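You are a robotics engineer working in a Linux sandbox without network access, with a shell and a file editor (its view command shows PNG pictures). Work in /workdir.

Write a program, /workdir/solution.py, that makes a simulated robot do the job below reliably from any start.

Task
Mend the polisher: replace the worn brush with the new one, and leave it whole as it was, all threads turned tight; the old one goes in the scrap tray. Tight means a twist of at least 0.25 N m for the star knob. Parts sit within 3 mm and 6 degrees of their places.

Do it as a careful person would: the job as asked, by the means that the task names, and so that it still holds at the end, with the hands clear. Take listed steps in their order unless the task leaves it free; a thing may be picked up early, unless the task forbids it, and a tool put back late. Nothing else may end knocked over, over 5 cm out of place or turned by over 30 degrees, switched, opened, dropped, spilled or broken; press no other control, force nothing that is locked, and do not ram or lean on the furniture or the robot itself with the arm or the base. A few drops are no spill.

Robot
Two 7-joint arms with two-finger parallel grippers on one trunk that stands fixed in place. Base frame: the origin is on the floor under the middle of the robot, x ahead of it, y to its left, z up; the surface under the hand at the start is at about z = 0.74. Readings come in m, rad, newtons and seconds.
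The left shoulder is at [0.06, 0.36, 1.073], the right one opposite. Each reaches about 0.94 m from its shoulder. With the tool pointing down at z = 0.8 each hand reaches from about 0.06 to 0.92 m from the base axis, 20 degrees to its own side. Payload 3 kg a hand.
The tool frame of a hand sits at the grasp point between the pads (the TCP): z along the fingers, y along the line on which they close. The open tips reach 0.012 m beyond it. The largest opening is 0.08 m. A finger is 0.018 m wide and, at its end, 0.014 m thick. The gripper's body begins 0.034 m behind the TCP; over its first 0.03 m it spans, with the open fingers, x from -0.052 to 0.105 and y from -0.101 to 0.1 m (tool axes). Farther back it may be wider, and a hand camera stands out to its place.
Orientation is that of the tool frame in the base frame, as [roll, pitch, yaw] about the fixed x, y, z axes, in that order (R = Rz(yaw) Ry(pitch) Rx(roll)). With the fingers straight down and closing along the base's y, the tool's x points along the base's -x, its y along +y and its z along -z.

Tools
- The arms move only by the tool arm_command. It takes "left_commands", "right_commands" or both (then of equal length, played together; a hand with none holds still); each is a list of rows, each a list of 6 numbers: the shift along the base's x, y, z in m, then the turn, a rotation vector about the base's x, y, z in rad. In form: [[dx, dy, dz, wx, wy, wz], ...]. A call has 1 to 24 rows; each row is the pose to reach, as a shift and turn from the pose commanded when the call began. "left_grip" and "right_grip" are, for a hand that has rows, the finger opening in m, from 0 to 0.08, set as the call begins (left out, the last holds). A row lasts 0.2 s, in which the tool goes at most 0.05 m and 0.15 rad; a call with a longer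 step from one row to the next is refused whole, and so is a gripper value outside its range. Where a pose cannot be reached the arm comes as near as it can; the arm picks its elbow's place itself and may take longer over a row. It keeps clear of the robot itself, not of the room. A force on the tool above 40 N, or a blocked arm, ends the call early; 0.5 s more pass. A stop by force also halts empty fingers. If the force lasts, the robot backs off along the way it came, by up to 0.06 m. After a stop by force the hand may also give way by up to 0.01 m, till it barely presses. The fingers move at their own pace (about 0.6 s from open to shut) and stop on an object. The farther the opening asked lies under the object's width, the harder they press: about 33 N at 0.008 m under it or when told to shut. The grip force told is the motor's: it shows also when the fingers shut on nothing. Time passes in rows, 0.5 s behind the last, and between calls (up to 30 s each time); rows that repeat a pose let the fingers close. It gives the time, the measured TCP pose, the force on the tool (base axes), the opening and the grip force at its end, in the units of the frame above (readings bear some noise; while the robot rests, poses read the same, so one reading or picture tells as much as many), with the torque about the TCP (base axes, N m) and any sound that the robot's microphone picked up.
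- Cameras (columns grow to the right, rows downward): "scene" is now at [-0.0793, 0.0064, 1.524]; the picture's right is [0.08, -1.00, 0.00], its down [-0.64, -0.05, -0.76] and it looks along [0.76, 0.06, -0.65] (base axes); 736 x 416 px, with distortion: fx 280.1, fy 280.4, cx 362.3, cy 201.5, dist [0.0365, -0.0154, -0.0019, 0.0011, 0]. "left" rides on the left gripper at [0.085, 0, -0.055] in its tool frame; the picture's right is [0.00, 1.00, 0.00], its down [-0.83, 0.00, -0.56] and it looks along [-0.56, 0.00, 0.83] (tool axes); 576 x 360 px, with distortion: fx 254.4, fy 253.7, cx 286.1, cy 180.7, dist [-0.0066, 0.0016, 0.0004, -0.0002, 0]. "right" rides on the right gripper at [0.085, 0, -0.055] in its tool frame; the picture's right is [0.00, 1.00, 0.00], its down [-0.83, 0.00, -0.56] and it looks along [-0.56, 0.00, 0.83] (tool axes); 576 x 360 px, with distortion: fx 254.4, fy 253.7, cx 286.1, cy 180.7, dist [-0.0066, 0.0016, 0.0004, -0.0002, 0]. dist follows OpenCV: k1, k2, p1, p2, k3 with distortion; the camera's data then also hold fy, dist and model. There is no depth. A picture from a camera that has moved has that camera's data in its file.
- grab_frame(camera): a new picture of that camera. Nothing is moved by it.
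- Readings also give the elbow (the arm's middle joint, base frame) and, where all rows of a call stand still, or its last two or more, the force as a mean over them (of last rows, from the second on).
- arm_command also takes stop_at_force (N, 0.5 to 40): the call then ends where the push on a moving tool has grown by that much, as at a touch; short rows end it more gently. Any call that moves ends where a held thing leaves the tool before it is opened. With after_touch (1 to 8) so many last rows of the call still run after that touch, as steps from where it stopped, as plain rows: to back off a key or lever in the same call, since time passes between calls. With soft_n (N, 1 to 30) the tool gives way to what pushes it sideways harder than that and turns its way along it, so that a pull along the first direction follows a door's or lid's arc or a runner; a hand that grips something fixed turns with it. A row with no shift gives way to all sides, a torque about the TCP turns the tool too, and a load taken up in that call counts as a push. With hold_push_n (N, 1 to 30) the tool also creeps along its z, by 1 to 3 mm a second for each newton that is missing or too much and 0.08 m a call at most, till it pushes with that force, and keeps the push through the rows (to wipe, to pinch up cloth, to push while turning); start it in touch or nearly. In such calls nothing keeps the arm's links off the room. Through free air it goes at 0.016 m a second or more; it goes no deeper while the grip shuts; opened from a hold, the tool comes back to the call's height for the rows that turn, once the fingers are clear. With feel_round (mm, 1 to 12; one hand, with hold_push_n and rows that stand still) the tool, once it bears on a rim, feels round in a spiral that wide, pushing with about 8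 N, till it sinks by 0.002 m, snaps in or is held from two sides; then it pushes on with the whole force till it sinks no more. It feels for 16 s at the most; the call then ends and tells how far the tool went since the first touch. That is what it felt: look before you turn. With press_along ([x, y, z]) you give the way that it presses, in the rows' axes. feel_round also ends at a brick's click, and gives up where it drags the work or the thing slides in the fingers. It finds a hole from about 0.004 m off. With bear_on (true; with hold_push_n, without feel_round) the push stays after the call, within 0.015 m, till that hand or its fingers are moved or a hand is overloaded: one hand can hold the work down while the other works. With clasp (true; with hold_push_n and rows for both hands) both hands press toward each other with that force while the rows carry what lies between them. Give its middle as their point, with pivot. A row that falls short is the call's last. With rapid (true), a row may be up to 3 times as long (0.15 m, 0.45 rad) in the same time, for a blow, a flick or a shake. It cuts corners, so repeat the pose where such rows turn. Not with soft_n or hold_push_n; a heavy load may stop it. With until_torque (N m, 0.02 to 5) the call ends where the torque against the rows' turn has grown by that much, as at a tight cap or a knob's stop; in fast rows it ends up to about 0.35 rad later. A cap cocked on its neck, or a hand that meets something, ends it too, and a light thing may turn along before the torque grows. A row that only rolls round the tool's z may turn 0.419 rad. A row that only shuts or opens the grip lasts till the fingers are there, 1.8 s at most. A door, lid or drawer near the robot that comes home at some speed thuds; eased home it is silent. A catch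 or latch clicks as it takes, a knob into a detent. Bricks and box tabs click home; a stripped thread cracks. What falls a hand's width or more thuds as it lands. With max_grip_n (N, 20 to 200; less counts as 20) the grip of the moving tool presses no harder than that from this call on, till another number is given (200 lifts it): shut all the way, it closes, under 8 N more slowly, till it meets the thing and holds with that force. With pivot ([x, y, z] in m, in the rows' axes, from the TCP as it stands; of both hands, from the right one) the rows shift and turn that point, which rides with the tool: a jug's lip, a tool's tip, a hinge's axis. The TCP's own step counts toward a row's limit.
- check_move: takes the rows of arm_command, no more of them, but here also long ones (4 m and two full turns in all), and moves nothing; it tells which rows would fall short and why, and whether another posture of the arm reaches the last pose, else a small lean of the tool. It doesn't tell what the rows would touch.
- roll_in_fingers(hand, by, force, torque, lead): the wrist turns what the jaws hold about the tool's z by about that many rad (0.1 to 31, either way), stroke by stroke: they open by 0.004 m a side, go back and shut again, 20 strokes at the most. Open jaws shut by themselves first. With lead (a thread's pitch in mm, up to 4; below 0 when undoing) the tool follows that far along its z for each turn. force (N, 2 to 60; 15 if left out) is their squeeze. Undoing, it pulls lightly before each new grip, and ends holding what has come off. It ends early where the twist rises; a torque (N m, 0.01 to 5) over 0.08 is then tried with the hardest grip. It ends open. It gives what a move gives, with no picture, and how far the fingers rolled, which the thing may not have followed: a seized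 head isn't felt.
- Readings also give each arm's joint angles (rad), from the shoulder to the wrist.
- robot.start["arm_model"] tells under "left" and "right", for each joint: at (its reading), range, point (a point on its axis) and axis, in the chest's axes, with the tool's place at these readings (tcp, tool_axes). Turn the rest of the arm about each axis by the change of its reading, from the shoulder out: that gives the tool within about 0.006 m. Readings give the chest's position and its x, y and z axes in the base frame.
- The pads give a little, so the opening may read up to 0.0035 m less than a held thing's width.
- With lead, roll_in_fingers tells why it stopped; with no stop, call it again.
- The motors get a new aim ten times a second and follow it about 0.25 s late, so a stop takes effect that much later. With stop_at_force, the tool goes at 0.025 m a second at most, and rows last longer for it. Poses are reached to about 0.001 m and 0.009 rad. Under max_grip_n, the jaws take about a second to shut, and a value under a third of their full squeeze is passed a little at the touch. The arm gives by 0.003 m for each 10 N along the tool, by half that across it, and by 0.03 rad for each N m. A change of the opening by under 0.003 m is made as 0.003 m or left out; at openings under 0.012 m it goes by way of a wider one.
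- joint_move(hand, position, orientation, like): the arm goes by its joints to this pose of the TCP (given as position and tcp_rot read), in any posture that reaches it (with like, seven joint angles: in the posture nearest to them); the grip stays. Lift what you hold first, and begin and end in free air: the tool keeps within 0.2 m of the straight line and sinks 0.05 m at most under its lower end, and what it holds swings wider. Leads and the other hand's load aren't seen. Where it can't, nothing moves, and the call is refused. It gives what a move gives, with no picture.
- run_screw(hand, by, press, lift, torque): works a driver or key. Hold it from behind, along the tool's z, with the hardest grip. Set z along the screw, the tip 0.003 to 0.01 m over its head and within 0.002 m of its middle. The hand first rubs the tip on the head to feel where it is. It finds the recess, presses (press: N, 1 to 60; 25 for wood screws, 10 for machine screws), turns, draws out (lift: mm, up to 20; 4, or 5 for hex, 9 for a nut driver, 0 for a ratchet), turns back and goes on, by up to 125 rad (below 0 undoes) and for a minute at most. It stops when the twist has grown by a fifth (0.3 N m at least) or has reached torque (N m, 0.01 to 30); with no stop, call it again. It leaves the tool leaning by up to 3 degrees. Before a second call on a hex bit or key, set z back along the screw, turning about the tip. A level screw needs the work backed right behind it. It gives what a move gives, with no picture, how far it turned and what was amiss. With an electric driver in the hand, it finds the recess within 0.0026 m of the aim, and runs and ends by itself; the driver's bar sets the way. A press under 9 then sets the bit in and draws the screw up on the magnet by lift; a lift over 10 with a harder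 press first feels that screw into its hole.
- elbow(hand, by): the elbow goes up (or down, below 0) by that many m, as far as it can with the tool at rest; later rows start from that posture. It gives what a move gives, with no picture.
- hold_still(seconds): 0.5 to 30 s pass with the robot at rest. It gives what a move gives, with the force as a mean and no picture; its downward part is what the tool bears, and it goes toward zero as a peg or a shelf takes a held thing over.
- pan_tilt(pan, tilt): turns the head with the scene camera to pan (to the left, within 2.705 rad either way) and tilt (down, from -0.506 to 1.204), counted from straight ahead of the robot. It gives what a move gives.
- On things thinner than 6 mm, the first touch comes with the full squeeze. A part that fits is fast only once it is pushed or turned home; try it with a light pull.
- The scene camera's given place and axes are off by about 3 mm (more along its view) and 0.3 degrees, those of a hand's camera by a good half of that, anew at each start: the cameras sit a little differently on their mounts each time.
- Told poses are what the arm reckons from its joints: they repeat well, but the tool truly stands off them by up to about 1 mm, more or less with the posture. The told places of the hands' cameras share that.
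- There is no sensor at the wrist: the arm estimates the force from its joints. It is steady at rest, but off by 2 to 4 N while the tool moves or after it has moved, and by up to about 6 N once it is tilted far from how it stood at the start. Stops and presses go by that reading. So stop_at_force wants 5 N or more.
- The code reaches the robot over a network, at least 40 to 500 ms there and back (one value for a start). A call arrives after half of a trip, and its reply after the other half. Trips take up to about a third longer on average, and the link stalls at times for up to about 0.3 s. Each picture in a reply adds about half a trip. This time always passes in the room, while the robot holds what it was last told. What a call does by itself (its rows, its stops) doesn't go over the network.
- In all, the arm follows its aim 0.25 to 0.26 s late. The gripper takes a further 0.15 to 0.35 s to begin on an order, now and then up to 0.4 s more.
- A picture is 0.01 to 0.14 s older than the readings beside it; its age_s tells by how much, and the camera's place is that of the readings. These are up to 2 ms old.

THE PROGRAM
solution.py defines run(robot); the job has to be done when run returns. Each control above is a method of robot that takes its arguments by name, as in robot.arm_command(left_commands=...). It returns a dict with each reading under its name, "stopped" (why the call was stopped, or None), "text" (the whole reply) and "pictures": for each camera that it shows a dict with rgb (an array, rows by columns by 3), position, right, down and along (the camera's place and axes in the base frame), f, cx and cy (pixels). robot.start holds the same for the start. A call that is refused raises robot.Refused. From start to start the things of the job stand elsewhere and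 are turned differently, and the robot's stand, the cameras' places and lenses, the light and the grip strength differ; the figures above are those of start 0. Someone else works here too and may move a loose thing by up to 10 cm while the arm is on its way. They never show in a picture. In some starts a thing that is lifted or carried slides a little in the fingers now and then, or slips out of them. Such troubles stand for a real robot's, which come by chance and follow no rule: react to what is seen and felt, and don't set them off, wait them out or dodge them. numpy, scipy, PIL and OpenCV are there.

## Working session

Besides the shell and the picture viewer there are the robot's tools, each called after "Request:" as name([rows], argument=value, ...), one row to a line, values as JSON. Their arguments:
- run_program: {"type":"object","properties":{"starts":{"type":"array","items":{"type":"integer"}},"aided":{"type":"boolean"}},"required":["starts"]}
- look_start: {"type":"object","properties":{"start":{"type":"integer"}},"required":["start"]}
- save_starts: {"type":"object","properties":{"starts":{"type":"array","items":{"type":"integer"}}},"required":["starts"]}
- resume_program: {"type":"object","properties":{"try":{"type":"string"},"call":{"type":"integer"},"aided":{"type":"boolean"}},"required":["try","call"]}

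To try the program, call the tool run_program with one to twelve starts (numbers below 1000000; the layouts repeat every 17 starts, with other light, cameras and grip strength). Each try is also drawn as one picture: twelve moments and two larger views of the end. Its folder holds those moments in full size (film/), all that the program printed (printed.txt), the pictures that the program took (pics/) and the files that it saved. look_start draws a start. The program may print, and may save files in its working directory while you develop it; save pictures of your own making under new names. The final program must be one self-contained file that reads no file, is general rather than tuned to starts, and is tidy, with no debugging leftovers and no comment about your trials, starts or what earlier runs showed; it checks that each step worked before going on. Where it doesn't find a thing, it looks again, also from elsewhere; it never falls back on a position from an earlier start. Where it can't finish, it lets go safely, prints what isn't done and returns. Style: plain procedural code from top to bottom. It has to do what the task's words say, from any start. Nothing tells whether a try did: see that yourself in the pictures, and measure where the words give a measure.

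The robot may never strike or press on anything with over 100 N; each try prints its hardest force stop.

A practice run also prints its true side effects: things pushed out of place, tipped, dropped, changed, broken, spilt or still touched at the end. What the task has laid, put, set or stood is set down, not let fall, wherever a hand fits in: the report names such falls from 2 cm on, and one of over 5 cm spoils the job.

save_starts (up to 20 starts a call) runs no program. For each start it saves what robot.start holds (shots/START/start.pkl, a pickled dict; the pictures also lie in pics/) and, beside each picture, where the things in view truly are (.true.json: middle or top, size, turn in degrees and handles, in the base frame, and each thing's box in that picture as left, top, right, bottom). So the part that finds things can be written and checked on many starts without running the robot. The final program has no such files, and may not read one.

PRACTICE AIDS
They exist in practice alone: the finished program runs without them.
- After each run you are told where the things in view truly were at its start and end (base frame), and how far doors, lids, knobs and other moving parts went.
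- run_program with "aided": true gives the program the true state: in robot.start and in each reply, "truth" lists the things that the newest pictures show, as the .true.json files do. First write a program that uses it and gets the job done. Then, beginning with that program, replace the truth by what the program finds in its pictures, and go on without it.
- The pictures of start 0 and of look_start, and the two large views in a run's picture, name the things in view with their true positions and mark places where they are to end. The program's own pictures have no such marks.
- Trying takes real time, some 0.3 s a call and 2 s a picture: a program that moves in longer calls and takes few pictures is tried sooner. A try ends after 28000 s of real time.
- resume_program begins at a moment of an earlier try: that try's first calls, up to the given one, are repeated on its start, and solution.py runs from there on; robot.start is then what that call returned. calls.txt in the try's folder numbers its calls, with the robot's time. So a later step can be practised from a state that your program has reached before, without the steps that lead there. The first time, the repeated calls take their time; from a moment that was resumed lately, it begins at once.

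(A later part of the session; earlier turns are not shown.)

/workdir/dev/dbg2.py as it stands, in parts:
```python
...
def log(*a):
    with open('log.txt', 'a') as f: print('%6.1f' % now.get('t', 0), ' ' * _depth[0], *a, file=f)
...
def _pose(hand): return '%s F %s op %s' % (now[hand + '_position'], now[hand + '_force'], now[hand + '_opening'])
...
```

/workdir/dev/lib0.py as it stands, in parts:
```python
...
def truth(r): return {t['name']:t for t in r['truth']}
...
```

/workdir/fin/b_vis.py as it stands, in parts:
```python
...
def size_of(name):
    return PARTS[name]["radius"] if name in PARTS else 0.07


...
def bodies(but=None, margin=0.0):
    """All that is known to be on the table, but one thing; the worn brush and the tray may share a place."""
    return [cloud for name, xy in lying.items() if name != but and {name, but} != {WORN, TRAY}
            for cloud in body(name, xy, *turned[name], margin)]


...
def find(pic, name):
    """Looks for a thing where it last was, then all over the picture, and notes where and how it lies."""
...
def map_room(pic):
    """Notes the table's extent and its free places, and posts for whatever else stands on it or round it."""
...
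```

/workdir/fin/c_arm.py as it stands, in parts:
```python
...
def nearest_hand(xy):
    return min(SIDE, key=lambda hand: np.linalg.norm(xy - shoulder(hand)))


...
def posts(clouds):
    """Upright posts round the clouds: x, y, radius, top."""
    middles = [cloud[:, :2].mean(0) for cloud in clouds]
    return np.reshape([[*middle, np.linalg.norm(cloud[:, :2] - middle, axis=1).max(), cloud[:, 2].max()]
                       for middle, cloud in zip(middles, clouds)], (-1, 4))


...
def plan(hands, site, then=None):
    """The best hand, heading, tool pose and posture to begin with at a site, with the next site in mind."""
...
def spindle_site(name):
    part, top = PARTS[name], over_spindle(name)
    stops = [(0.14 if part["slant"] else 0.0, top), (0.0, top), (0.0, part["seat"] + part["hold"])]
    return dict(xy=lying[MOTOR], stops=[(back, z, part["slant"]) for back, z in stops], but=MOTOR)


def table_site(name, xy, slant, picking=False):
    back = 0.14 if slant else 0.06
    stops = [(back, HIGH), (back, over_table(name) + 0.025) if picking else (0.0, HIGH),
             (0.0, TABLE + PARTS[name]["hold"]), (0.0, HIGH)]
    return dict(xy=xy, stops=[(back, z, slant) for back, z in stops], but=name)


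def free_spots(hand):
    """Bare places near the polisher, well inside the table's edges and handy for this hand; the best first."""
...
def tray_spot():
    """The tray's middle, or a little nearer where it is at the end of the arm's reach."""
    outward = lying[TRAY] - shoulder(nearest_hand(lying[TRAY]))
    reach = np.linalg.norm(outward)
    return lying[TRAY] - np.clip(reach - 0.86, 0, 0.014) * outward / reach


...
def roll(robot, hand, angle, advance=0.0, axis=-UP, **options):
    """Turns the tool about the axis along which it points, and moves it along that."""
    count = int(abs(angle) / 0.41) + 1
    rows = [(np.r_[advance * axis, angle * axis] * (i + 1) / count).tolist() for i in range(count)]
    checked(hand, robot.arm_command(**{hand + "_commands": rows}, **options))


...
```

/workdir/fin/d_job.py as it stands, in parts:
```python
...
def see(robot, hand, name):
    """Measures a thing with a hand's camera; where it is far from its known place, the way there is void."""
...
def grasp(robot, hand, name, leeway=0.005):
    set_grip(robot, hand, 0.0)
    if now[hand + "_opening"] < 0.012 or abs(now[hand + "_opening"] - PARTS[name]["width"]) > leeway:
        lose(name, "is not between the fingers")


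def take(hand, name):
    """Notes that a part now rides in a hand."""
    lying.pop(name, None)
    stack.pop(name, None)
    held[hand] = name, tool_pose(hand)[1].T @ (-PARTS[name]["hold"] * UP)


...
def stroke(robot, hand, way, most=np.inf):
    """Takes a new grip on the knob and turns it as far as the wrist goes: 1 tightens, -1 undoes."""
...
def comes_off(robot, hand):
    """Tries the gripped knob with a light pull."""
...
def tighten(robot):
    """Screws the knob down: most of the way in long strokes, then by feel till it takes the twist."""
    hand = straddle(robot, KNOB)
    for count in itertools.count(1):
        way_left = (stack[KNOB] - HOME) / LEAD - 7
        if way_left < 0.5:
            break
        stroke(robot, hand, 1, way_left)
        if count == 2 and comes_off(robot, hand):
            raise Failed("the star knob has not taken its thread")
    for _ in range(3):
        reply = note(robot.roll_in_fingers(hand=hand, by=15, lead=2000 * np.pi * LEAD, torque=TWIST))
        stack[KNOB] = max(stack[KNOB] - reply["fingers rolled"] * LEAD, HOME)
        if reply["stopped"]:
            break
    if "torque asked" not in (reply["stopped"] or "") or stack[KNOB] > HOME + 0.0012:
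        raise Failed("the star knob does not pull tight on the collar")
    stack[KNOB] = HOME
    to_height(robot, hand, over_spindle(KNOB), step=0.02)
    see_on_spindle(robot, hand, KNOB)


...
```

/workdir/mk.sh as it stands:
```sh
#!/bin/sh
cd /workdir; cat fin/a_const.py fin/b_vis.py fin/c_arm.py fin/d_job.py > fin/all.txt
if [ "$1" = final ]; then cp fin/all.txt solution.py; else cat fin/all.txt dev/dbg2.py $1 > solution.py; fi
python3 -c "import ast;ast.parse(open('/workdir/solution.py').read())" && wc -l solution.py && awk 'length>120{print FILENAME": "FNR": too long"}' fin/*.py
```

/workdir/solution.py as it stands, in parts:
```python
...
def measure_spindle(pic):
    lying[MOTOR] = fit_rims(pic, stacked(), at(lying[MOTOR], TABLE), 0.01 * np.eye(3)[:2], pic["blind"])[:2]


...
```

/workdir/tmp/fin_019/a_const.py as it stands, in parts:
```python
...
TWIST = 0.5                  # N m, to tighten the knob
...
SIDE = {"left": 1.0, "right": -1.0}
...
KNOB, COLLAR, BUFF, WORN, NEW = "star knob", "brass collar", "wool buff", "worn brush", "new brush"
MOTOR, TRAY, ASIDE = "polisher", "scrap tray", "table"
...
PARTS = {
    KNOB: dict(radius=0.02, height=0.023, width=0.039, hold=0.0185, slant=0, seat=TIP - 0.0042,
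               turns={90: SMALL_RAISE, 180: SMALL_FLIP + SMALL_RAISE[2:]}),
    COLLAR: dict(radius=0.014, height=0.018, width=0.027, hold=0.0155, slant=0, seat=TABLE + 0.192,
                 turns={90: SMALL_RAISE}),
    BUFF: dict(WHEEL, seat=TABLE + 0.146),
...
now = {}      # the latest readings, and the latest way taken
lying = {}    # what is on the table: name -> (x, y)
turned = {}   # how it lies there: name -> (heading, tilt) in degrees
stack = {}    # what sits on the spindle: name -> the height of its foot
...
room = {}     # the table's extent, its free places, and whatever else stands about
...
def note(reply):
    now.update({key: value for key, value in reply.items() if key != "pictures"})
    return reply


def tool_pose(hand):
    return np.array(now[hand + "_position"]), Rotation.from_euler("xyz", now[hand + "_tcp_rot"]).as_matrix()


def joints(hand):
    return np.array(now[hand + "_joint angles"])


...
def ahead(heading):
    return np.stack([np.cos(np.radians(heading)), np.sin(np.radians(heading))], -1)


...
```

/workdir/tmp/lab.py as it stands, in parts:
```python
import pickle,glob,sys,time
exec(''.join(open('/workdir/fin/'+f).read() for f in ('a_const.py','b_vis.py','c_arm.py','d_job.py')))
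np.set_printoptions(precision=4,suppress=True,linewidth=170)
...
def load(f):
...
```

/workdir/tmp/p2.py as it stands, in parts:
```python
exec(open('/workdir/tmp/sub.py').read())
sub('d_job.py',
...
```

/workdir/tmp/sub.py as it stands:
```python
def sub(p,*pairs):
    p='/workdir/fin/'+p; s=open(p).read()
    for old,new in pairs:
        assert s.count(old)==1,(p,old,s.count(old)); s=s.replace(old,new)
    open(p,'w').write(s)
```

View /workdir/tmp/a.png

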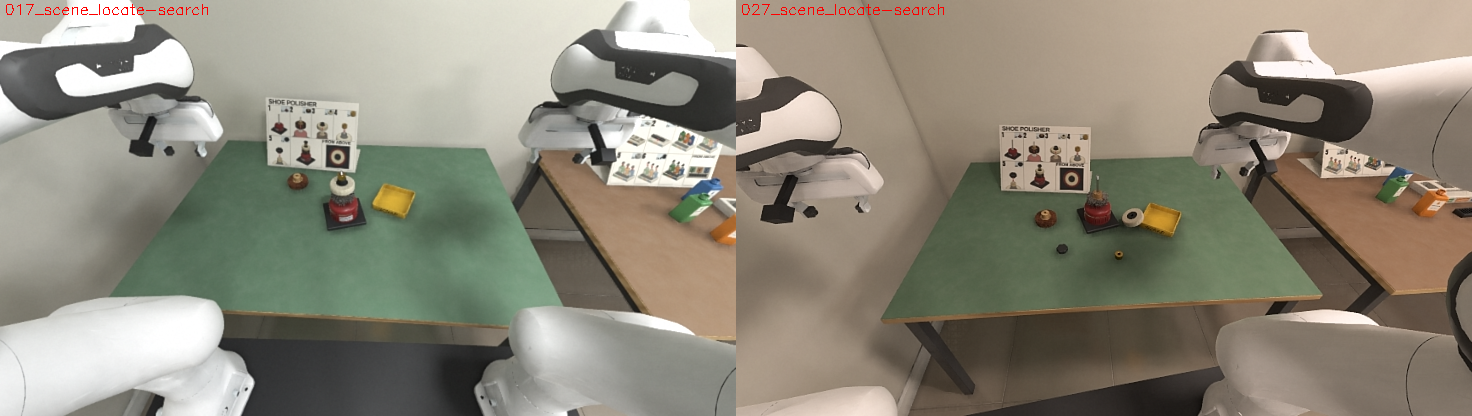

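```bash
cd /workdir; cat > tmp/t33.py <<'E'
exec(open('/workdir/tmp/lab.py').read())
from multiprocessing import Pool
fs={}
for f in sorted(glob.glob('/workdir/runs/0[12]*/*_scene_survey.pkl')):
    if int(f.split('/')[-2][:3])>=13: fs[int(f.split('/')[-2].split('start')[1])%17]=f
def one(k):
    f=fs[k]; pic,cam,T=load(f); map_room(pic); rng=np.random.default_rng(k)
    lying[MOTOR]=np.array(T['upright shoe polisher']['centre'][:2]); lying[NEW]=np.array(T[NEW]['centre'][:2]); lying[TRAY]=np.array(T['shine scrap']['top'][:2]); s='%d '%k
    for n in (KNOB,COLLAR,BUFF):
        lying[n]=free_spots(nearest_hand(lying[MOTOR]))[0]; turned[n]=(0,0); del stack[n]
    for n in (TRAY,NEW,BUFF,KNOB):
        was=lying[n]; s+=' '+n[-5:]+':'
        for a in range(0,360,60):
            lying[n]=was+0.085*ahead(a); th=np.vstack([posts(bodies(n)),room['posts']])
            if (np.linalg.norm(th[:,:2]-lying[n],axis=1)-th[:,2]).min()<size_of(n)-0.005: s+='.'; continue
            if n==TRAY: w=plan(SIDE,spindle_site(WORN),table_site(WORN,tray_spot(),48)); s+='o' if w else 'X'; continue
            for i,(sl,on) in enumerate(((PARTS[n]['slant'],spindle_site(n)),(PARTS[n]['slant'],None),(48,None))):
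                w=plan(SIDE,table_site(n,lying[n],sl,True),on)
                if w: break
            s+='o12'[i] if w else 'X'
        lying[n]=was
    return s+' tray %s new %s'%(lying[TRAY],lying[NEW])
for s in Pool(2).imap(one,sorted(fs)): print(s,flush=True)
E
export OMP_NUM_THREADS=1; time python3 tmp/t33.py
```

```text
0   tray:oooooo brush:oooooo  buff:oooooo  knob:oo.ooo tray [ 0.838 -0.29 ] new [0.731 0.28 ]
1   tray:oooooo brush:oooo.o  buff:..oooo  knob:oooo.o tray [ 0.721 -0.311] new [0.701 0.145]
2   tray:oooooo brush:oooooo  buff:oooooo  knob:oooooo tray [ 0.83  -0.186] new [0.636 0.226]
3   tray:Xooooo brush:ooooo.  buff:.ooooo  knob:oooooo tray [ 0.892 -0.228] new [0.679 0.288]
4   tray:XXoooo brush:oooooo  buff:.ooooo  knob:oooooo tray [ 0.903 -0.207] new [0.77  0.325]
5   tray:oo.ooo brush:oooo..  buff:.oooo.  knob:oo.ooo tray [ 0.764 -0.398] new [0.659 0.013]
6   tray:XXoooX brush:oooo..  buff:..oooo  knob:oooo.o tray [ 0.932 -0.19 ] new [0.824 0.294]
7   tray:o.oooo brush:ooooo.  buff:oooooo  knob:oooooo tray [ 0.715 -0.229] new [0.749 0.206]
8   tray:XXoooo brush:oooo.o  buff:o.ooo.  knob:oooooo tray [ 0.926 -0.259] new [0.646 0.195]
9   tray:XXoooo brush:oooooo  buff:oooooo  knob:oooooo tray [ 0.905 -0.204] new [0.691 0.215]
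10   tray:oooooo brush:oooo.o  buff:ooooo.  knob:oooooo tray [ 0.792 -0.36 ] new [0.785 0.144]
11   tray:oooooo brush:oooo.o  buff:.ooooo  knob:oooooo tray [ 0.756 -0.218] new [0.65  0.222]
12   tray:oooooo brush:o..ooo  buff:oooooo  knob:oooooo tray [ 0.73  -0.248] new [ 0.695 -0.012]
13   tray:oo.ooo brush:.ooooo  buff:oooooo  knob:oooooo tray [ 0.698 -0.111] new [0.807 0.306]
14   tray:o..ooo brush:oooo..  buff:ooooo.  knob:oo.ooo tray [ 0.67  -0.307] new [0.726 0.077]
15   tray:o.oooo brush:oooooo  buff:o.ooo.  knob:oooo.o tray [ 0.716 -0.401] new [0.798 0.053]
16   tray:o..ooo brush:.ooo.o  buff:oooooo  knob:oooooo tray [ 0.646 -0.381] new [0.79 0.  ]
real	5m4.206s
user	9m12.048s
sys	0m35.572s
```

```bash
cd /workdir; cat > tmp/t34.py <<'E'
exec(open('/workdir/tmp/lab.py').read())
for d in sorted(glob.glob('runs/024*')):
    E=[]
    for f in sorted(glob.glob(d+'/*stroke.pkl')):
        pic,cam,T=load(f); measure_spindle(pic); E.append(np.linalg.norm(lying[MOTOR]-T[KNOB]['centre'][:2])*1e3)
    print(d,np.round(E,1))
E
python3 tmp/t34.py; python3 - <<'E'
exec(open('/workdir/tmp/sub.py').read())
sub('d_job.py',('''        if count == 2 and comes_off(robot, hand):
''','''        if count == 2 and comes_off(robot, hand):
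            take(hand, KNOB)
'''))
E
./mk.sh final; cp solution.py tmp/final_v2.py; python3 -m pyflakes solution.py 2>&1 | head; sed -n '/^def stroke/,/^def hang/p' solution.py
```

```text
runs/024_start212 [0.3 0.2 0.3 0.3 0.3 0.1 0.7 0.4 0.6 0.9 0.8 0.5 0.1 0.6 0.6 0.5]
runs/024_start218 [1.4 0.6 0.5 0.6 1.5 0.5 0.6 0.5 0.3 0.5 0.2 0.4 0.8 0.3 0.5 0.4]
runs/024_start219 [0.2 0.2 0.5 0.2 0.2 0.4 0.3 0.2 0.5 0.2 0.4 0.4 0.2 0.2 0.2 0.2 0.2]
runs/024_start221 [0.8 1.1 1.1 1.3 1.1 0.8 1.1 1.  0.8 0.3 0.2 0.6 0.1 0.2 0.2 0.4]
1024 solution.py
python3.13: No module named pyflakes
def stroke(robot, hand, way, most=np.inf):
    """Takes a new grip on the knob and turns it as far as the wrist goes: 1 tightens, -1 undoes."""
    set_grip(robot, hand, OPEN)
    roll(robot, hand, -way * room_to_roll(hand, -way))
    measure_spindle(look(robot, hand))
    grip = at(lying[MOTOR], stack[KNOB] + PARTS[KNOB]["hold"])
    if np.linalg.norm(grip - tool_pose(hand)[0]) > 0.0018:
        glide(robot, hand, grip)
    grasp(robot, hand, KNOB)
    angle = way * min(room_to_roll(hand, way), most)
    advance = max(angle * LEAD, stack[KNOB] - PARTS[KNOB]["seat"])
    if way < 0 and stack[KNOB] > PARTS[KNOB]["seat"] - 0.002:
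        roll(robot, hand, 0.0, -0.002)  # the knob leaves the end of its thread only under a light pull
    roll(robot, hand, angle, advance, **({"until_torque": 0.6} if way > 0 else {}))
    stack[KNOB] -= advance


def comes_off(robot, hand):
    """Tries the gripped knob with a light pull."""
    height = stack[KNOB] + PARTS[KNOB]["hold"]
    to_height(robot, hand, height + 0.01, step=0.002, stop_at_force=8)
    if tool_pose(hand)[0][2] > height + 0.006:
        return True
    to_height(robot, hand, height)
    return False


def take_off(robot, name, then):
    """Lifts the top part off the spindle; the knob is unscrewed first. Gives the hand."""
    hand = straddle(robot, name, then)
    if name == KNOB:
        for _ in range(16):
            stroke(robot, hand, -1)
            if stack[KNOB] > PARTS[KNOB]["seat"] - 0.0004 and comes_off(robot, hand):
                break
        else:
            raise Failed("the star knob does not come off its thread")
    else:
        grasp(robot, hand, name)
    take(hand, name)
    height, load = tool_pose(hand)[0][2], now[hand + "_force"][2]
    to_height(robot, hand, height + 0.02, step=0.01)
    if now[hand + "_force"][2] < load - 16:
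        to_height(robot, hand, height, step=0.005)
        lose(held.pop(hand)[0], "takes the polisher along")
    to_height(robot, hand, over_spindle(name), step=0.012)
    return hand


def hang(pic, hand):
```

Request:
run_program(starts=[312,313,314,315,316,417,418,419,420,421,422,423])

```text
start 312: the program ran to its end; ended at 702 s after 285 calls; force stops 0; side effects: none; picture: runs/027_start312/film.png
truly, at the start (base frame, m): upright shoe polisher middle [0.791, 0.119, 0.851], turned -145.0 degrees; new brush middle [0.824, 0.294, 0.763], turned -3.0 degrees; wool buff middle [0.791, 0.119, 0.909], turned -145.0 degrees; brass collar middle [0.791, 0.119, 0.941], turned -145.0 degrees; star knob middle [0.791, 0.119, 0.961], turned -145.0 degrees; worn brush middle [0.791, 0.119, 0.863], turned -145.0 degrees; shine scrap top [0.932, -0.19, 0.744], turned -111.0 degrees
truly, at the end (base frame, m): upright shoe polisher middle [0.79, 0.118, 0.851], turned -150.0 degrees; new brush middle [0.791, 0.118, 0.863], turned -23.0 degrees; wool buff middle [0.791, 0.118, 0.909], turned -150.0 degrees; brass collar middle [0.791, 0.118, 0.941], turned -165.0 degrees; star knob middle [0.79, 0.118, 0.961], turned -45.0 degrees; worn brush middle [0.921, -0.192, 0.767], turned -174.0 degrees; shine scrap top [0.932, -0.19, 0.744], turned -111.0 degrees
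Trouble: the star knob does not pull tight on the collar.
Done: the new brush is on, the knob is tight and the worn brush lies in the scrap tray.

start 313: the program ran to its end; ended at 519 s after 274 calls; force stops 0; side effects: none; picture: runs/027_start313/film.png
truly, at the start (base frame, m): upright shoe polisher middle [0.765, 0.002, 0.851], turned -86.0 degrees; new brush middle [0.749, 0.206, 0.763], turned -179.0 degrees; wool buff middle [0.765, 0.002, 0.909], turned -86.0 degrees; brass collar middle [0.765, 0.002, 0.941], turned -86.0 degrees; star knob middle [0.765, 0.002, 0.961], turned -86.0 degrees; worn brush middle [0.765, 0.002, 0.863], turned -86.0 degrees; shine scrap top [0.715, -0.229, 0.744], turned -105.0 degrees; scrap tray middle [0.715, -0.229, 0.755], turned -105.0 degrees
truly, at the end (base frame, m): upright shoe polisher middle [0.767, 0.004, 0.851], turned -88.0 degrees; new brush middle [0.767, 0.004, 0.863], turned 149.0 degrees; wool buff middle [0.766, 0.004, 0.909], turned -75.0 degrees; brass collar middle [0.766, 0.003, 0.941], turned -84.0 degrees; star knob middle [0.767, 0.004, 0.961], turned 99.0 degrees; worn brush middle [0.715, -0.225, 0.767], turned -87.0 degrees; shine scrap top [0.715, -0.229, 0.744], turned -105.0 degrees
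Done: the new brush is on, the knob is tight and the worn brush lies in the scrap tray.

start 314: the program ran to its end; ended at 579 s after 287 calls; force stops 0; side effects: none; picture: runs/027_start314/film.png
truly, at the start (base frame, m): upright shoe polisher middle [0.714, -0.037, 0.851], turned -122.0 degrees; new brush middle [0.646, 0.195, 0.763], turned 1.0 degrees; wool buff middle [0.714, -0.037, 0.909], turned -122.0 degrees; brass collar middle [0.714, -0.037, 0.941], turned -122.0 degrees; star knob middle [0.714, -0.037, 0.961], turned -122.0 degrees; worn brush middle [0.714, -0.037, 0.863], turned -122.0 degrees; shine scrap top [0.926, -0.259, 0.744], turned -49.0 degrees
truly, at the end (base frame, m): upright shoe polisher middle [0.714, -0.036, 0.851], turned -122.0 degrees; new brush middle [0.714, -0.037, 0.863], turned 1.0 degrees; wool buff middle [0.714, -0.036, 0.909], turned 178.0 degrees; brass collar middle [0.714, -0.036, 0.941], turned -123.0 degrees; star knob middle [0.714, -0.036, 0.961], turned -18.0 degrees; worn brush middle [0.915, -0.26, 0.767], turned -138.0 degrees; shine scrap top [0.926, -0.259, 0.744], turned -49.0 degrees
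Done: the new brush is on, the knob is tight and the worn brush lies in the scrap tray.

start 315: the program ran to its end; ended at 550 s after 276 calls; force stops 0; side effects: none; picture: runs/027_start315/film.png
truly, at the start (base frame, m): upright shoe polisher middle [0.679, -0.032, 0.851], turned -60.0 degrees; new brush middle [0.691, 0.215, 0.763], turned -15.0 degrees; wool buff middle [0.679, -0.032, 0.909], turned -60.0 degrees; brass collar middle [0.679, -0.032, 0.941], turned -60.0 degrees; star knob middle [0.679, -0.032, 0.961], turned -60.0 degrees; worn brush middle [0.679, -0.032, 0.863], turned -60.0 degrees; shine scrap top [0.905, -0.204, 0.744], turned -70.0 degrees
truly, at the end (base frame, m): upright shoe polisher middle [0.678, -0.034, 0.851], turned -64.0 degrees; new brush middle [0.678, -0.033, 0.863], turned -48.0 degrees; wool buff middle [0.678, -0.033, 0.909], turned -50.0 degrees; brass collar middle [0.678, -0.033, 0.941], turned -48.0 degrees; star knob middle [0.678, -0.034, 0.961], turned 31.0 degrees; worn brush middle [0.905, -0.203, 0.767], turned -60.0 degrees; shine scrap top [0.905, -0.204, 0.744], turned -70.0 degrees
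Done: the new brush is on, the knob is tight and the worn brush lies in the scrap tray.

start 316: the program ran to its end; ended at 506 s after 279 calls; force stops 0; side effects: none; picture: runs/027_start316/film.png
truly, at the start (base frame, m): upright shoe polisher middle [0.676, -0.038, 0.851], turned -99.0 degrees; new brush middle [0.785, 0.144, 0.763], turned -72.0 degrees; wool buff middle [0.676, -0.038, 0.909], turned -99.0 degrees; brass collar middle [0.676, -0.038, 0.941], turned -99.0 degrees; star knob middle [0.676, -0.038, 0.961], turned -99.0 degrees; worn brush middle [0.676, -0.038, 0.863], turned -99.0 degrees; shine scrap top [0.792, -0.36, 0.744], turned -85.0 degrees
truly, at the end (base frame, m): upright shoe polisher middle [0.676, -0.038, 0.851], turned -99.0 degrees; new brush middle [0.676, -0.038, 0.863], turned -87.0 degrees; wool buff middle [0.676, -0.039, 0.909], turned -100.0 degrees; brass collar middle [0.676, -0.038, 0.941], turned -100.0 degrees; star knob middle [0.676, -0.038, 0.961], turned 15.0 degrees; worn brush middle [0.795, -0.359, 0.767], turned -129.0 degrees; shine scrap top [0.792, -0.36, 0.744], turned -85.0 degrees
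Done: the new brush is on, the knob is tight and the worn brush lies in the scrap tray.

start 417: the program ran to its end; ended at 549 s after 281 calls; force stops 0; side effects: none; picture: runs/027_start417/film.png
truly, at the start (base frame, m): upright shoe polisher middle [0.679, -0.032, 0.851], turned -60.0 degrees; new brush middle [0.691, 0.215, 0.763], turned -15.0 degrees; wool buff middle [0.679, -0.032, 0.909], turned -60.0 degrees; brass collar middle [0.679, -0.032, 0.941], turned -60.0 degrees; star knob middle [0.679, -0.032, 0.961], turned -60.0 degrees; worn brush middle [0.679, -0.032, 0.863], turned -60.0 degrees; shine scrap top [0.905, -0.203, 0.744], turned -70.0 degrees
truly, at the end (base frame, m): upright shoe polisher middle [0.679, -0.032, 0.851], turned -61.0 degrees; new brush middle [0.679, -0.032, 0.863], turned -46.0 degrees; wool buff middle [0.68, -0.032, 0.909], turned -53.0 degrees; brass collar middle [0.68, -0.032, 0.941], turned -60.0 degrees; star knob middle [0.679, -0.032, 0.961], turned 44.0 degrees; worn brush middle [0.906, -0.204, 0.767], turned -69.0 degrees; shine scrap top [0.905, -0.203, 0.744], turned -70.0 degrees
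Trouble: the brass collar lies elsewhere than expected.
Done: the new brush is on, the knob is tight and the worn brush lies in the scrap tray.

start 418: the program ran to its end; ended at 551 s after 276 calls; force stops 0; side effects: none; picture: runs/027_start418/film.png
truly, at the start (base frame, m): upright shoe polisher middle [0.676, -0.038, 0.851], turned -99.0 degrees; new brush middle [0.785, 0.144, 0.763], turned -72.0 degrees; wool buff middle [0.676, -0.038, 0.909], turned -99.0 degrees; brass collar middle [0.676, -0.038, 0.941], turned -99.0 degrees; star knob middle [0.676, -0.038, 0.961], turned -99.0 degrees; worn brush middle [0.676, -0.038, 0.863], turned -99.0 degrees; shine scrap top [0.792, -0.36, 0.744], turned -85.0 degrees
truly, at the end (base frame, m): upright shoe polisher middle [0.676, -0.038, 0.851], turned -100.0 degrees; new brush middle [0.676, -0.038, 0.863], turned -89.0 degrees; wool buff middle [0.676, -0.038, 0.909], turned -101.0 degrees; brass collar middle [0.676, -0.038, 0.941], turned -100.0 degrees; star knob middle [0.676, -0.038, 0.961], turned 2.0 degrees; worn brush middle [0.794, -0.36, 0.767], turned -130.0 degrees; shine scrap top [0.792, -0.36, 0.744], turned -85.0 degrees
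Done: the new brush is on, the knob is tight and the worn brush lies in the scrap tray.

start 419: the program ran to its end; ended at 517 s after 274 calls; force stops 0; side effects: none; picture: runs/027_start419/film.png
truly, at the start (base frame, m): upright shoe polisher middle [0.62, 0.013, 0.851], turned -135.0 degrees; new brush middle [0.65, 0.222, 0.763], turned -34.0 degrees; wool buff middle [0.62, 0.013, 0.909], turned -135.0 degrees; brass collar middle [0.62, 0.013, 0.941], turned -135.0 degrees; star knob middle [0.62, 0.013, 0.961], turned -135.0 degrees; worn brush middle [0.62, 0.013, 0.863], turned -135.0 degrees; shine scrap top [0.756, -0.218, 0.744], turned -114.0 degrees
truly, at the end (base frame, m): upright shoe polisher middle [0.621, 0.011, 0.851], turned -137.0 degrees; new brush middle [0.621, 0.011, 0.863], turned -52.0 degrees; wool buff middle [0.621, 0.011, 0.909], turned 178.0 degrees; brass collar middle [0.621, 0.012, 0.941], turned -137.0 degrees; star knob middle [0.621, 0.011, 0.961], turned -38.0 degrees; worn brush middle [0.758, -0.213, 0.767], turned -165.0 degrees; shine scrap top [0.756, -0.218, 0.744], turned -114.0 degrees
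Done: the new brush is on, the knob is tight and the worn brush lies in the scrap tray.

start 420: the program ran to its end; ended at 547 s after 276 calls; force stops 0; side effects: none; picture: runs/027_start420/film.png
truly, at the start (base frame, m): upright shoe polisher middle [0.691, 0.164, 0.851], turned -95.0 degrees; new brush middle [0.695, -0.012, 0.763], turned 9.0 degrees; wool buff middle [0.691, 0.164, 0.909], turned -95.0 degrees; brass collar middle [0.691, 0.164, 0.941], turned -95.0 degrees; star knob middle [0.691, 0.164, 0.961], turned -95.0 degrees; worn brush middle [0.691, 0.164, 0.863], turned -95.0 degrees; shine scrap top [0.73, -0.248, 0.744], turned -120.0 degrees; scrap tray middle [0.73, -0.248, 0.755], turned -120.0 degrees
truly, at the end (base frame, m): upright shoe polisher middle [0.691, 0.164, 0.851], turned -95.0 degrees; new brush middle [0.69, 0.164, 0.863], turned 40.0 degrees; wool buff middle [0.691, 0.164, 0.909], turned -97.0 degrees; brass collar middle [0.691, 0.163, 0.941], turned -107.0 degrees; star knob middle [0.691, 0.164, 0.961], turned 32.0 degrees; worn brush middle [0.73, -0.252, 0.767], turned -154.0 degrees; shine scrap top [0.73, -0.248, 0.744], turned -120.0 degrees
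Done: the new brush is on, the knob is tight and the worn brush lies in the scrap tray.

start 421: the program ran to its end; ended at 495 s after 276 calls; force stops 0; side effects: none; picture: runs/027_start421/film.png
truly, at the start (base frame, m): upright shoe polisher middle [0.621, 0.088, 0.851], turned -75.0 degrees; new brush middle [0.807, 0.306, 0.763], turned -46.0 degrees; wool buff middle [0.621, 0.088, 0.909], turned -75.0 degrees; brass collar middle [0.621, 0.088, 0.941], turned -75.0 degrees; star knob middle [0.621, 0.088, 0.961], turned -75.0 degrees; worn brush middle [0.621, 0.088, 0.863], turned -75.0 degrees; shine scrap top [0.698, -0.111, 0.744], turned -112.0 degrees
truly, at the end (base frame, m): upright shoe polisher middle [0.621, 0.088, 0.851], turned -76.0 degrees; new brush middle [0.621, 0.088, 0.863], turned -91.0 degrees; wool buff middle [0.621, 0.088, 0.909], turned -62.0 degrees; brass collar middle [0.621, 0.088, 0.941], turned -63.0 degrees; star knob middle [0.621, 0.088, 0.961], turned 87.0 degrees; worn brush middle [0.698, -0.108, 0.767], turned -91.0 degrees; shine scrap top [0.698, -0.111, 0.744], turned -112.0 degrees
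Done: the new brush is on, the knob is tight and the worn brush lies in the scrap tray.

start 422: the program ran to its end; ended at 539 s after 288 calls; force stops 0; side effects: none; picture: runs/027_start422/film.png
truly, at the start (base frame, m): upright shoe polisher middle [0.738, -0.113, 0.851], turned -114.0 degrees; new brush middle [0.726, 0.077, 0.763], turned -153.0 degrees; wool buff middle [0.738, -0.113, 0.909], turned -114.0 degrees; brass collar middle [0.738, -0.113, 0.941], turned -114.0 degrees; star knob middle [0.738, -0.113, 0.961], turned -114.0 degrees; worn brush middle [0.738, -0.113, 0.863], turned -114.0 degrees; shine scrap top [0.67, -0.307, 0.744], turned -90.0 degrees; scrap tray middle [0.67, -0.307, 0.755], turned -90.0 degrees
truly, at the end (base frame, m): upright shoe polisher middle [0.738, -0.112, 0.851], turned -114.0 degrees; new brush middle [0.738, -0.112, 0.863], turned -154.0 degrees; wool buff middle [0.738, -0.112, 0.909], turned -130.0 degrees; brass collar middle [0.738, -0.112, 0.941], turned -123.0 degrees; star knob middle [0.738, -0.112, 0.961], turned -4.0 degrees; worn brush middle [0.672, -0.304, 0.767], turned -114.0 degrees; shine scrap top [0.67, -0.307, 0.744], turned -90.0 degrees
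Done: the new brush is on, the knob is tight and the worn brush lies in the scrap tray.

start 423: the program ran to its end; ended at 532 s after 282 calls; force stops 0; side effects: none; picture: runs/027_start423/film.png
truly, at the start (base frame, m): upright shoe polisher middle [0.774, -0.163, 0.851], turned -39.0 degrees; new brush middle [0.798, 0.053, 0.763], turned 86.0 degrees; wool buff middle [0.774, -0.163, 0.909], turned -39.0 degrees; brass collar middle [0.774, -0.163, 0.941], turned -39.0 degrees; star knob middle [0.774, -0.163, 0.961], turned -39.0 degrees; worn brush middle [0.774, -0.163, 0.863], turned -39.0 degrees; shine scrap top [0.716, -0.401, 0.744], turned -129.0 degrees
truly, at the end (base frame, m): upright shoe polisher middle [0.774, -0.163, 0.851], turned -40.0 degrees; new brush middle [0.774, -0.163, 0.863], turned 42.0 degrees; wool buff middle [0.774, -0.163, 0.909], turned -53.0 degrees; brass collar middle [0.774, -0.163, 0.941], turned -56.0 degrees; star knob middle [0.774, -0.163, 0.961], turned 75.0 degrees; worn brush middle [0.718, -0.403, 0.767], turned -70.0 degrees; shine scrap top [0.716, -0.401, 0.744], turned -129.0 degrees
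Trouble: the brass collar lies elsewhere than expected.
Done: the new brush is on, the knob is tight and the worn brush lies in the scrap tray.
```

```bash
cd /workdir; cat dev/meas.py; grep -n "roll_in" -B1 runs/027_start312/calls.txt; tail -22 runs/027_start312/calls.txt | tr '\n' ';'; echo; for d in runs/025* runs/027*; do echo -n "$d: "; awk '/roll_in/{printf "%.0f ", $2-t} {t=$2}' $d/calls.txt; echo; done; grep -h rolled runs/024*/log.txt runs/018*/log.txt | cut -c1-200
```

```text
_tighten = tighten
def tighten(robot):
    _tighten(robot)
    hand = min(SIDE, key=lambda h: np.linalg.norm(tool_pose(h)[0][:2] - lying[MOTOR]))
    reach_down(robot, hand, at(lying[MOTOR], HOME + PARTS[KNOB]["hold"]), tool_pose(hand)[1])
    roll(robot, hand, -min(room_to_roll(hand, -1), 1.0))
    grasp(robot, hand, KNOB)
    yaw0 = now[hand + "_tcp_rot"][2]; total = 0; out = []; rel0 = None
    for i in range(22):
        d = 0.0 if i < 1 else 0.03
        total -= d
        note(robot.arm_command(**{hand + "_commands": [[0, 0, 0, 0, 0, -d]]}))
        yaw = (now[hand + "_tcp_rot"][2] - yaw0 + 3.1416) % 6.2832 - 3.1416
        rel = truth(KNOB)["yaw"] - truth(MOTOR)["yaw"]; rel0 = rel if rel0 is None else rel0
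        out.append("%.0f/%.0f" % (1000 * (yaw - total), (rel0 - rel + 180) % 360 - 180))
        if (rel0 - rel + 180) % 360 - 180 >= 4: break
    log("twist text lag/deg", " ".join(out))
    set_grip(robot, hand, OPEN)
    to_height(robot, hand, over_spindle(KNOB), step=0.02)
272-272 535.9 s arm_command
273:273 595.1 s roll_in_fingers
274:274 628.1 s roll_in_fingers
--
281-281 641.3 s arm_command
282:282 696.1 s roll_in_fingers
264 520.1 s arm_command;265 520.5 s grab_frame;266 522.9 s arm_command;267 526.0 s arm_command;268 527.9 s arm_command;269 531.0 s arm_command;270 531.4 s grab_frame;271 533.6 s arm_command;272 535.9 s arm_command;273 595.1 s roll_in_fingers;274 628.1 s roll_in_fingers;275 629.6 s arm_command;276 631.3 s arm_command;277 634.5 s joint_move;278 636.8 s joint_move;279 637.1 s grab_frame;280 638.7 s arm_command;281 641.3 s arm_command;282 696.1 s roll_in_fingers;283 697.5 s arm_command;284 697.9 s grab_frame;285 701.7 s joint_move;
runs/025_start300: 39 
runs/025_start301: 70 
runs/025_start302: 48 
runs/025_start303: 54 
runs/025_start304: 52 
runs/025_start305: 60 
runs/025_start306: 39 
runs/025_start307: 86 
runs/025_start308: 52 
runs/025_start309: 51 
runs/025_start310: 60 
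runs/025_start311: 52 
runs/027_start312: 59 33 55 
runs/027_start313: 40 
runs/027_start314: 50 
runs/027_start315: 50 
runs/027_start316: 49 
runs/027_start417: 62 
runs/027_start418: 54 
runs/027_start419: 50 
runs/027_start420: 39 
runs/027_start421: 49 
runs/027_start422: 51 
runs/027_start423: 50 
 448.3    rolled 9.46 the twist at the wrist rose to the torque asked for
 554.1    rolled 7.453 the twist at the wrist rose to the torque asked for
 484.5    rolled 7.365 the twist at the wrist rose to the torque asked for
 480.4    rolled 7.348 the twist at the wrist rose to the torque asked for
 514.0    rolled 8.133 the twist at the wrist rose to the torque asked for
 430.1    rolled 8.098 the twist at the wrist rose to the torque asked for
 468.7    rolled 8.36 the twist at the wrist rose to the torque asked for
 538.2    rolled 8.273 the twist at the wrist rose to the torque asked for
 497.3    rolled 8.657 the twist at the wrist rose to the torque asked for
 476.0    rolled 8.971 the twist at the wrist rose to the torque asked for
 433.7    rolled 8.255 the twist at the wrist rose to the torque asked for
 522.7    rolled 8.255 the twist at the wrist rose to the torque asked for
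 448.9    rolled 8.273 the twist at the wrist rose to the torque asked for
 445.1    rolled 9.495 the twist at the wrist rose to the torque asked for
```

```bash
cd /workdir; cat > dev/res.py <<'E'

def run(robot):
    note(robot.start); hand = max(SIDE, key=lambda h: tool_pose(h)[0][0])
    def st(tag):
        note(robot.grab_frame(camera=hand)); k=truth(KNOB); p=truth(MOTOR)
        log(tag, _pose(hand), now[hand+'_moment'], np.round(joints(hand),2), 'K', k['foot_top_z'], k['yaw'], 'P', p['centre'], p['yaw'], p['tilt'])
    st('start')
    for i in range(3):
        r = note(robot.roll_in_fingers(hand=hand, by=15, lead=1.5, torque=TWIST)); log(r['text'][:400]); st(i)
        if r['stopped']: break
E
./mk.sh dev/res.py
```

```text
1093 solution.py
```

Request:
resume_program(try="runs/027_start312", call=272, aided=true)

```text
start 312: the program ran to its end; ended at 586 s after 3 calls; force stops 0; side effects: none; picture: runs/028_start312/film.png
truly, at the start (base frame, m): upright shoe polisher middle [0.791, 0.119, 0.851], turned -145.0 degrees; new brush middle [0.824, 0.294, 0.763], turned -3.0 degrees; wool buff middle [0.791, 0.119, 0.909], turned -145.0 degrees; brass collar middle [0.791, 0.119, 0.941], turned -145.0 degrees; star knob middle [0.791, 0.119, 0.961], turned -145.0 degrees; worn brush middle [0.791, 0.119, 0.863], turned -145.0 degrees; shine scrap top [0.932, -0.19, 0.744], turned -111.0 degrees
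truly, at the end (base frame, m): upright shoe polisher middle [0.791, 0.119, 0.851], turned -145.0 degrees; new brush middle [0.791, 0.119, 0.863], turned -18.0 degrees; wool buff middle [0.791, 0.119, 0.909], turned -145.0 degrees; brass collar middle [0.791, 0.119, 0.941], turned -160.0 degrees; star knob middle [0.791, 0.119, 0.961], turned -38.0 degrees; worn brush middle [0.921, -0.192, 0.767], turned -174.0 degrees; shine scrap top [0.932, -0.19, 0.744], turned -111.0 degrees; leaflet middle [1.064, 0.326, 0.873], turned -89.0 degrees; scrap tray middle [0.932, -0.19, 0.755], turned -111.0 degrees
```

```bash
cd /workdir; grep -v "^left_\|^right_\|^t:" runs/028_start312/log.txt | cut -c1-260
```

```text
 535.9  start [0.7915, 0.1186, 0.9706] F [-4.4, 0.5, 0.4] op 0.0382 [0.16, 0.08, -0.05] [ 0.17  0.86  0.25  1.05 -0.2   1.25 -1.23] K [0.952, 0.975] 70.0 P [0.791, 0.119, 0.851] -145.0 0
 535.9  rolled 7.697 the twist at the wrist rose to the torque asked for
 584.9  t: 584.9
 584.9  0 [0.7912, 0.1189, 0.9683] F [0.3, 0.8, 0.2] op 0.0588 [0.04, 0.03, 0.09] [ 0.19  0.86  0.22  1.05 -0.17  1.25 -1.16] K [0.95, 0.973] -38.0 P [0.791, 0.119, 0.851] -145.0 0
```

```bash
cd /workdir; cat > dev/res.py <<'E'

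def run(robot):
    note(robot.start); hand = max(SIDE, key=lambda h: tool_pose(h)[0][0])
    note(robot.grab_frame(camera=hand))
    rel0 = truth(KNOB)["yaw"] - truth(MOTOR)["yaw"]; p0 = truth(MOTOR)["yaw"]
    roll(robot, hand, -0.3); roll(robot, hand, 0.1); m0 = now[hand + "_moment"][2]
    grasp(robot, hand, KNOB)
    yaw0 = now[hand + "_tcp_rot"][2]; total = 0; out = []
    for i in range(20):
        d = 0.0 if i < 1 else 0.03
        total -= d
        note(robot.arm_command(**{hand + "_commands": [[0, 0, 0, 0, 0, -d]] * 3}))
        yaw = (now[hand + "_tcp_rot"][2] - yaw0 + 3.1416) % 6.2832 - 3.1416
        rel = truth(KNOB)["yaw"] - truth(MOTOR)["yaw"]
        out.append("%.2f,%.2f/%.0f/%.0f" % ((yaw - total) / 0.03, now[hand + "_moment"][2] - m0, (rel0 - rel + 180) % 360 - 180, p0 - truth(MOTOR)["yaw"]))
    print("twist by lag, by Mz / knob deg / polisher deg:", " ".join(out))
E
./mk.sh dev/res.py; for s in 312 420 316 422; do grep roll_in runs/027_start$s/calls.txt | tail -1; done
```

```text
1099 solution.py
282 696.1 s roll_in_fingers
273 539.7 s roll_in_fingers
276 501.8 s roll_in_fingers
285 534.6 s roll_in_fingers
```

Request:
resume_program(try="runs/027_start312", call=282, aided=true)

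```text
start 312: the program ran to its end; ended at 730 s after 24 calls; force stops 0; side effects: shine knob is still touched; picture: runs/029_start312/film.png
truly, at the start (base frame, m): upright shoe polisher middle [0.791, 0.119, 0.851], turned -145.0 degrees; new brush middle [0.824, 0.294, 0.763], turned -3.0 degrees; wool buff middle [0.791, 0.119, 0.909], turned -145.0 degrees; brass collar middle [0.791, 0.119, 0.941], turned -145.0 degrees; star knob middle [0.791, 0.119, 0.961], turned -145.0 degrees; worn brush middle [0.791, 0.119, 0.863], turned -145.0 degrees; shine scrap top [0.932, -0.19, 0.744], turned -111.0 degrees
truly, at the end (base frame, m): upright shoe polisher middle [0.79, 0.119, 0.851], turned -151.0 degrees; new brush middle [0.79, 0.119, 0.863], turned -24.0 degrees; wool buff middle [0.79, 0.119, 0.909], turned -152.0 degrees; brass collar middle [0.79, 0.119, 0.941], turned -166.0 degrees; star knob middle [0.79, 0.119, 0.961], turned -52.0 degrees; worn brush middle [0.921, -0.192, 0.767], turned -174.0 degrees; shine scrap top [0.932, -0.19, 0.744], turned -111.0 degrees; leaflet middle [1.064, 0.326, 0.873], turned -89.0 degrees; scrap tray middle [0.932, -0.19, 0.755], turned -111.0 degrees
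twist by lag, by Mz / knob deg / polisher deg: 0.00,-0.02/0/0 0.20,0.28/0/0 0.27,0.22/0/0 0.17,0.08/0/0 0.10,0.17/0/0 0.07,0.11/0/0 0.03,-0.03/0/0 0.37,0.50/0/0 0.57,0.54/1/0 0.50,0.62/2/0 0.60,0.69/3/0 0.50,0.54/4/0 0.67,0.75/5/1 0.67,0.61/5/1 0.57,0.56/5/1 0.47,0.50/6/1 0.37,0.52/6/1 0.53,0.49/6/1 0.43,0.35/6/1 0.40,0.29/6/1
```

Request:
resume_program(try="runs/027_start420", call=273, aided=true)

```text
start 420: the program ran to its end; ended at 572 s after 24 calls; force stops 0; side effects: shine knob is still touched; picture: runs/030_start420/film.png
truly, at the start (base frame, m): upright shoe polisher middle [0.691, 0.164, 0.851], turned -95.0 degrees; new brush middle [0.695, -0.012, 0.763], turned 9.0 degrees; wool buff middle [0.691, 0.164, 0.909], turned -95.0 degrees; brass collar middle [0.691, 0.164, 0.941], turned -95.0 degrees; star knob middle [0.691, 0.164, 0.961], turned -95.0 degrees; worn brush middle [0.691, 0.164, 0.863], turned -95.0 degrees; shine scrap top [0.73, -0.248, 0.744], turned -120.0 degrees; scrap tray middle [0.73, -0.248, 0.755], turned -120.0 degrees
truly, at the end (base frame, m): upright shoe polisher middle [0.69, 0.164, 0.851], turned -98.0 degrees; new brush middle [0.69, 0.164, 0.863], turned 37.0 degrees; wool buff middle [0.69, 0.164, 0.909], turned -101.0 degrees; brass collar middle [0.69, 0.164, 0.941], turned -111.0 degrees; star knob middle [0.69, 0.164, 0.961], turned 16.0 degrees; worn brush middle [0.73, -0.252, 0.767], turned -154.0 degrees; shine scrap top [0.73, -0.248, 0.744], turned -120.0 degrees; leaflet middle [0.95, 0.334, 0.873], turned -95.0 degrees
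twist by lag, by Mz / knob deg / polisher deg: 0.00,0.28/0/0 0.30,0.47/1/0 0.20,0.34/3/0 0.37,0.28/3/0 0.27,0.31/4/0 0.47,0.24/4/0 0.30,0.27/4/0 0.30,0.01/4/0 0.17,0.02/4/0 0.10,-0.21/4/0 0.30,-0.09/4/0 0.23,0.22/5/0 0.37,0.19/6/0 0.30,0.06/8/0 0.27,-0.09/9/0 0.40,0.51/9/1 0.33,0.79/11/1 0.47,0.87/11/2 0.60,0.75/12/3 0.67,0.58/13/3
```

Request:
resume_program(try="runs/027_start316", call=276, aided=true)

```text
start 316: the program ran to its end; ended at 529 s after 24 calls; force stops 0; side effects: shine knob is still touched; picture: runs/031_start316/film.png
truly, at the start (base frame, m): upright shoe polisher middle [0.676, -0.038, 0.851], turned -99.0 degrees; new brush middle [0.785, 0.144, 0.763], turned -72.0 degrees; wool buff middle [0.676, -0.038, 0.909], turned -99.0 degrees; brass collar middle [0.676, -0.038, 0.941], turned -99.0 degrees; star knob middle [0.676, -0.038, 0.961], turned -99.0 degrees; worn brush middle [0.676, -0.038, 0.863], turned -99.0 degrees; shine scrap top [0.792, -0.36, 0.744], turned -85.0 degrees
truly, at the end (base frame, m): upright shoe polisher middle [0.676, -0.039, 0.851], turned -100.0 degrees; new brush middle [0.676, -0.039, 0.863], turned -88.0 degrees; wool buff middle [0.676, -0.039, 0.909], turned -101.0 degrees; brass collar middle [0.676, -0.039, 0.941], turned -101.0 degrees; star knob middle [0.676, -0.039, 0.961], turned 3.0 degrees; worn brush middle [0.795, -0.359, 0.767], turned -129.0 degrees; shine scrap top [0.792, -0.36, 0.744], turned -85.0 degrees; scrap tray middle [0.792, -0.36, 0.755], turned -85.0 degrees; leaflet middle [1.055, 0.098, 0.873], turned -90.0 degrees
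twist by lag, by Mz / knob deg / polisher deg: -0.07,0.00/0/0 0.30,0.32/0/0 0.23,0.41/0/0 0.13,0.06/0/0 -0.03,0.17/0/0 0.10,0.06/0/0 -0.00,0.19/0/0 0.23,0.38/0/0 0.23,0.18/1/1 0.30,0.35/2/1 0.27,0.35/3/1 0.40,0.39/5/1 0.40,0.40/6/1 0.47,0.73/7/1 0.43,0.42/9/1 0.37,0.74/10/1 0.60,0.68/10/1 0.40,0.54/10/1 0.37,0.54/11/1 0.47,0.45/11/1
```

Request:
resume_program(try="runs/027_start422", call=285, aided=true)

```text
start 422: the program ran to its end; ended at 564 s after 24 calls; force stops 0; side effects: shine knob is still touched; picture: runs/032_start422/film.png
truly, at the start (base frame, m): upright shoe polisher middle [0.738, -0.113, 0.851], turned -114.0 degrees; new brush middle [0.726, 0.077, 0.763], turned -153.0 degrees; wool buff middle [0.738, -0.113, 0.909], turned -114.0 degrees; brass collar middle [0.738, -0.113, 0.941], turned -114.0 degrees; star knob middle [0.738, -0.113, 0.961], turned -114.0 degrees; worn brush middle [0.738, -0.113, 0.863], turned -114.0 degrees; shine scrap top [0.67, -0.307, 0.744], turned -90.0 degrees; scrap tray middle [0.67, -0.307, 0.755], turned -90.0 degrees
truly, at the end (base frame, m): upright shoe polisher middle [0.738, -0.112, 0.851], turned -114.0 degrees; new brush middle [0.738, -0.112, 0.863], turned -155.0 degrees; wool buff middle [0.738, -0.112, 0.909], turned -130.0 degrees; brass collar middle [0.738, -0.112, 0.941], turned -123.0 degrees; star knob middle [0.738, -0.112, 0.961], turned -13.0 degrees; worn brush middle [0.672, -0.304, 0.767], turned -114.0 degrees; shine scrap top [0.67, -0.307, 0.744], turned -90.0 degrees; scrap tray middle [0.67, -0.307, 0.755], turned -90.0 degrees; leaflet middle [1.037, 0.119, 0.873], turned -89.0 degrees
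twist by lag, by Mz / knob deg / polisher deg: -0.07,-0.09/0/0 0.30,0.25/0/0 0.37,0.21/0/0 0.30,0.18/0/0 0.03,0.06/0/0 0.03,-0.11/0/0 0.07,0.22/0/0 0.43,0.51/0/0 0.53,0.51/1/0 0.57,0.22/2/0 0.33,0.21/3/0 0.63,0.65/4/0 0.60,0.19/6/0 0.60,0.24/7/0 0.60,0.60/8/0 0.70,0.48/8/0 0.70,0.27/8/0 0.53,0.36/8/0 0.67,0.52/8/0 0.73,0.21/9/0
```

```bash
cd /workdir; cat > tmp/t35.py <<'E'
exec(open('/workdir/tmp/lab.py').read())
for d in sorted(glob.glob('runs/024*')):
    E=[]
    for f in sorted(glob.glob(d+'/*stroke.pkl'))[5:14:2]+sorted(glob.glob(d+'/*see_on_spindle-see.pkl')):
        pic,cam,T=load(f); ok=find(pic,MOTOR); E.append(round((turned[MOTOR][0]-T['upright shoe polisher']['yaw']+45)%90-45) if ok else None)
    print(d,E)
for d in ('runs/020_start216','runs/023_start221'):
    E=[]
    for f in sorted(glob.glob(d+'/*.pkl'))[:16 if '221' in d else 6]:
        pic,cam,T=load(f); ok=find(pic,MOTOR); E.append(round((turned[MOTOR][0]-T['upright shoe polisher']['yaw']+45)%90-45) if ok else None)
    print(d,E)
E
python3 tmp/t35.py; grep -h "twist" runs/018*/log.txt | grep lag | cut -c28-200; cat > dev/res.py <<'E'

def run(robot):
    note(robot.start); hand = max(SIDE, key=lambda h: tool_pose(h)[0][0])
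    note(robot.grab_frame(camera=hand))
    rel0 = truth(KNOB)["yaw"] - truth(MOTOR)["yaw"]; p0 = truth(MOTOR)["yaw"]
    for grip in (0, 1):
        roll(robot, hand, -0.6 if grip else -0.3); roll(robot, hand, 0.06); m0 = now[hand + "_moment"][2]
        was = tool_pose(hand)[1]
        if grip: grasp(robot, hand, KNOB)
        out = []
        for i in range(1, 21 if grip else 9):
            roll(robot, hand, 0.06)
            lag = 0.06 * i + Rotation.from_matrix(tool_pose(hand)[1] @ was.T).as_rotvec()[2]
            rel = truth(KNOB)["yaw"] - truth(MOTOR)["yaw"]
            out.append("%.2f,%.2f/%.0f/%.0f" % (lag / 0.03, now[hand + "_moment"][2] - m0, (rel0 - rel + 180) % 360 - 180, p0 - truth(MOTOR)["yaw"]))
        log("twist", now[hand + "_grasp_force"], " ".join(out))
E
./mk.sh dev/res.py
```

```text
runs/024_start212 [0, 0, -3, -2, 0, 0, -2, 1, 1, -2, 1, -2, -2, 0, -1]
runs/024_start218 [2, 1, -2, -1, -1, -2, 0, 1, 1, 0, 0, -1, -1, 0, 2]
runs/024_start219 [-1, 1, -1, -1, 2, -1, -1, -1, 1, -1, -1, -1, -1, -1, 1, 0]
runs/024_start221 [0, 0, 0, 0, -1, 0, -1, -1, -1, 0, -1, -1, 0, 0, 0]
runs/020_start216 [-1, 0, 0, -2, 0, 0]
runs/023_start221 [0, 0, 0, -1, 0, 0, -1, 0, 0, -1, 0, 0, 0, 0, 0, 0]
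 2/0 13/0 8/1 17/2 19/3 16/4
 1/0 20/0 16/1 20/1 15/1 16/1 11/1 13/1 11/1 10/1 7/2 9/2 10/2 10/2 5/2 5/2 10/2 21/2 23/2 20/4
 0/0 23/0 21/2 23/3 26/4
 2/0 14/1 13/3 13/4
 2/0 20/1 18/3 21/4
 2/0 12/0 16/2 20/3 20/4
 1/0 16/1 15/3 18/3 20/4
 0/0 21/1 20/2 25/4
 2/0 18/1 19/2 22/4
 2/0 11/1 15/2 15/4
1099 solution.py
```

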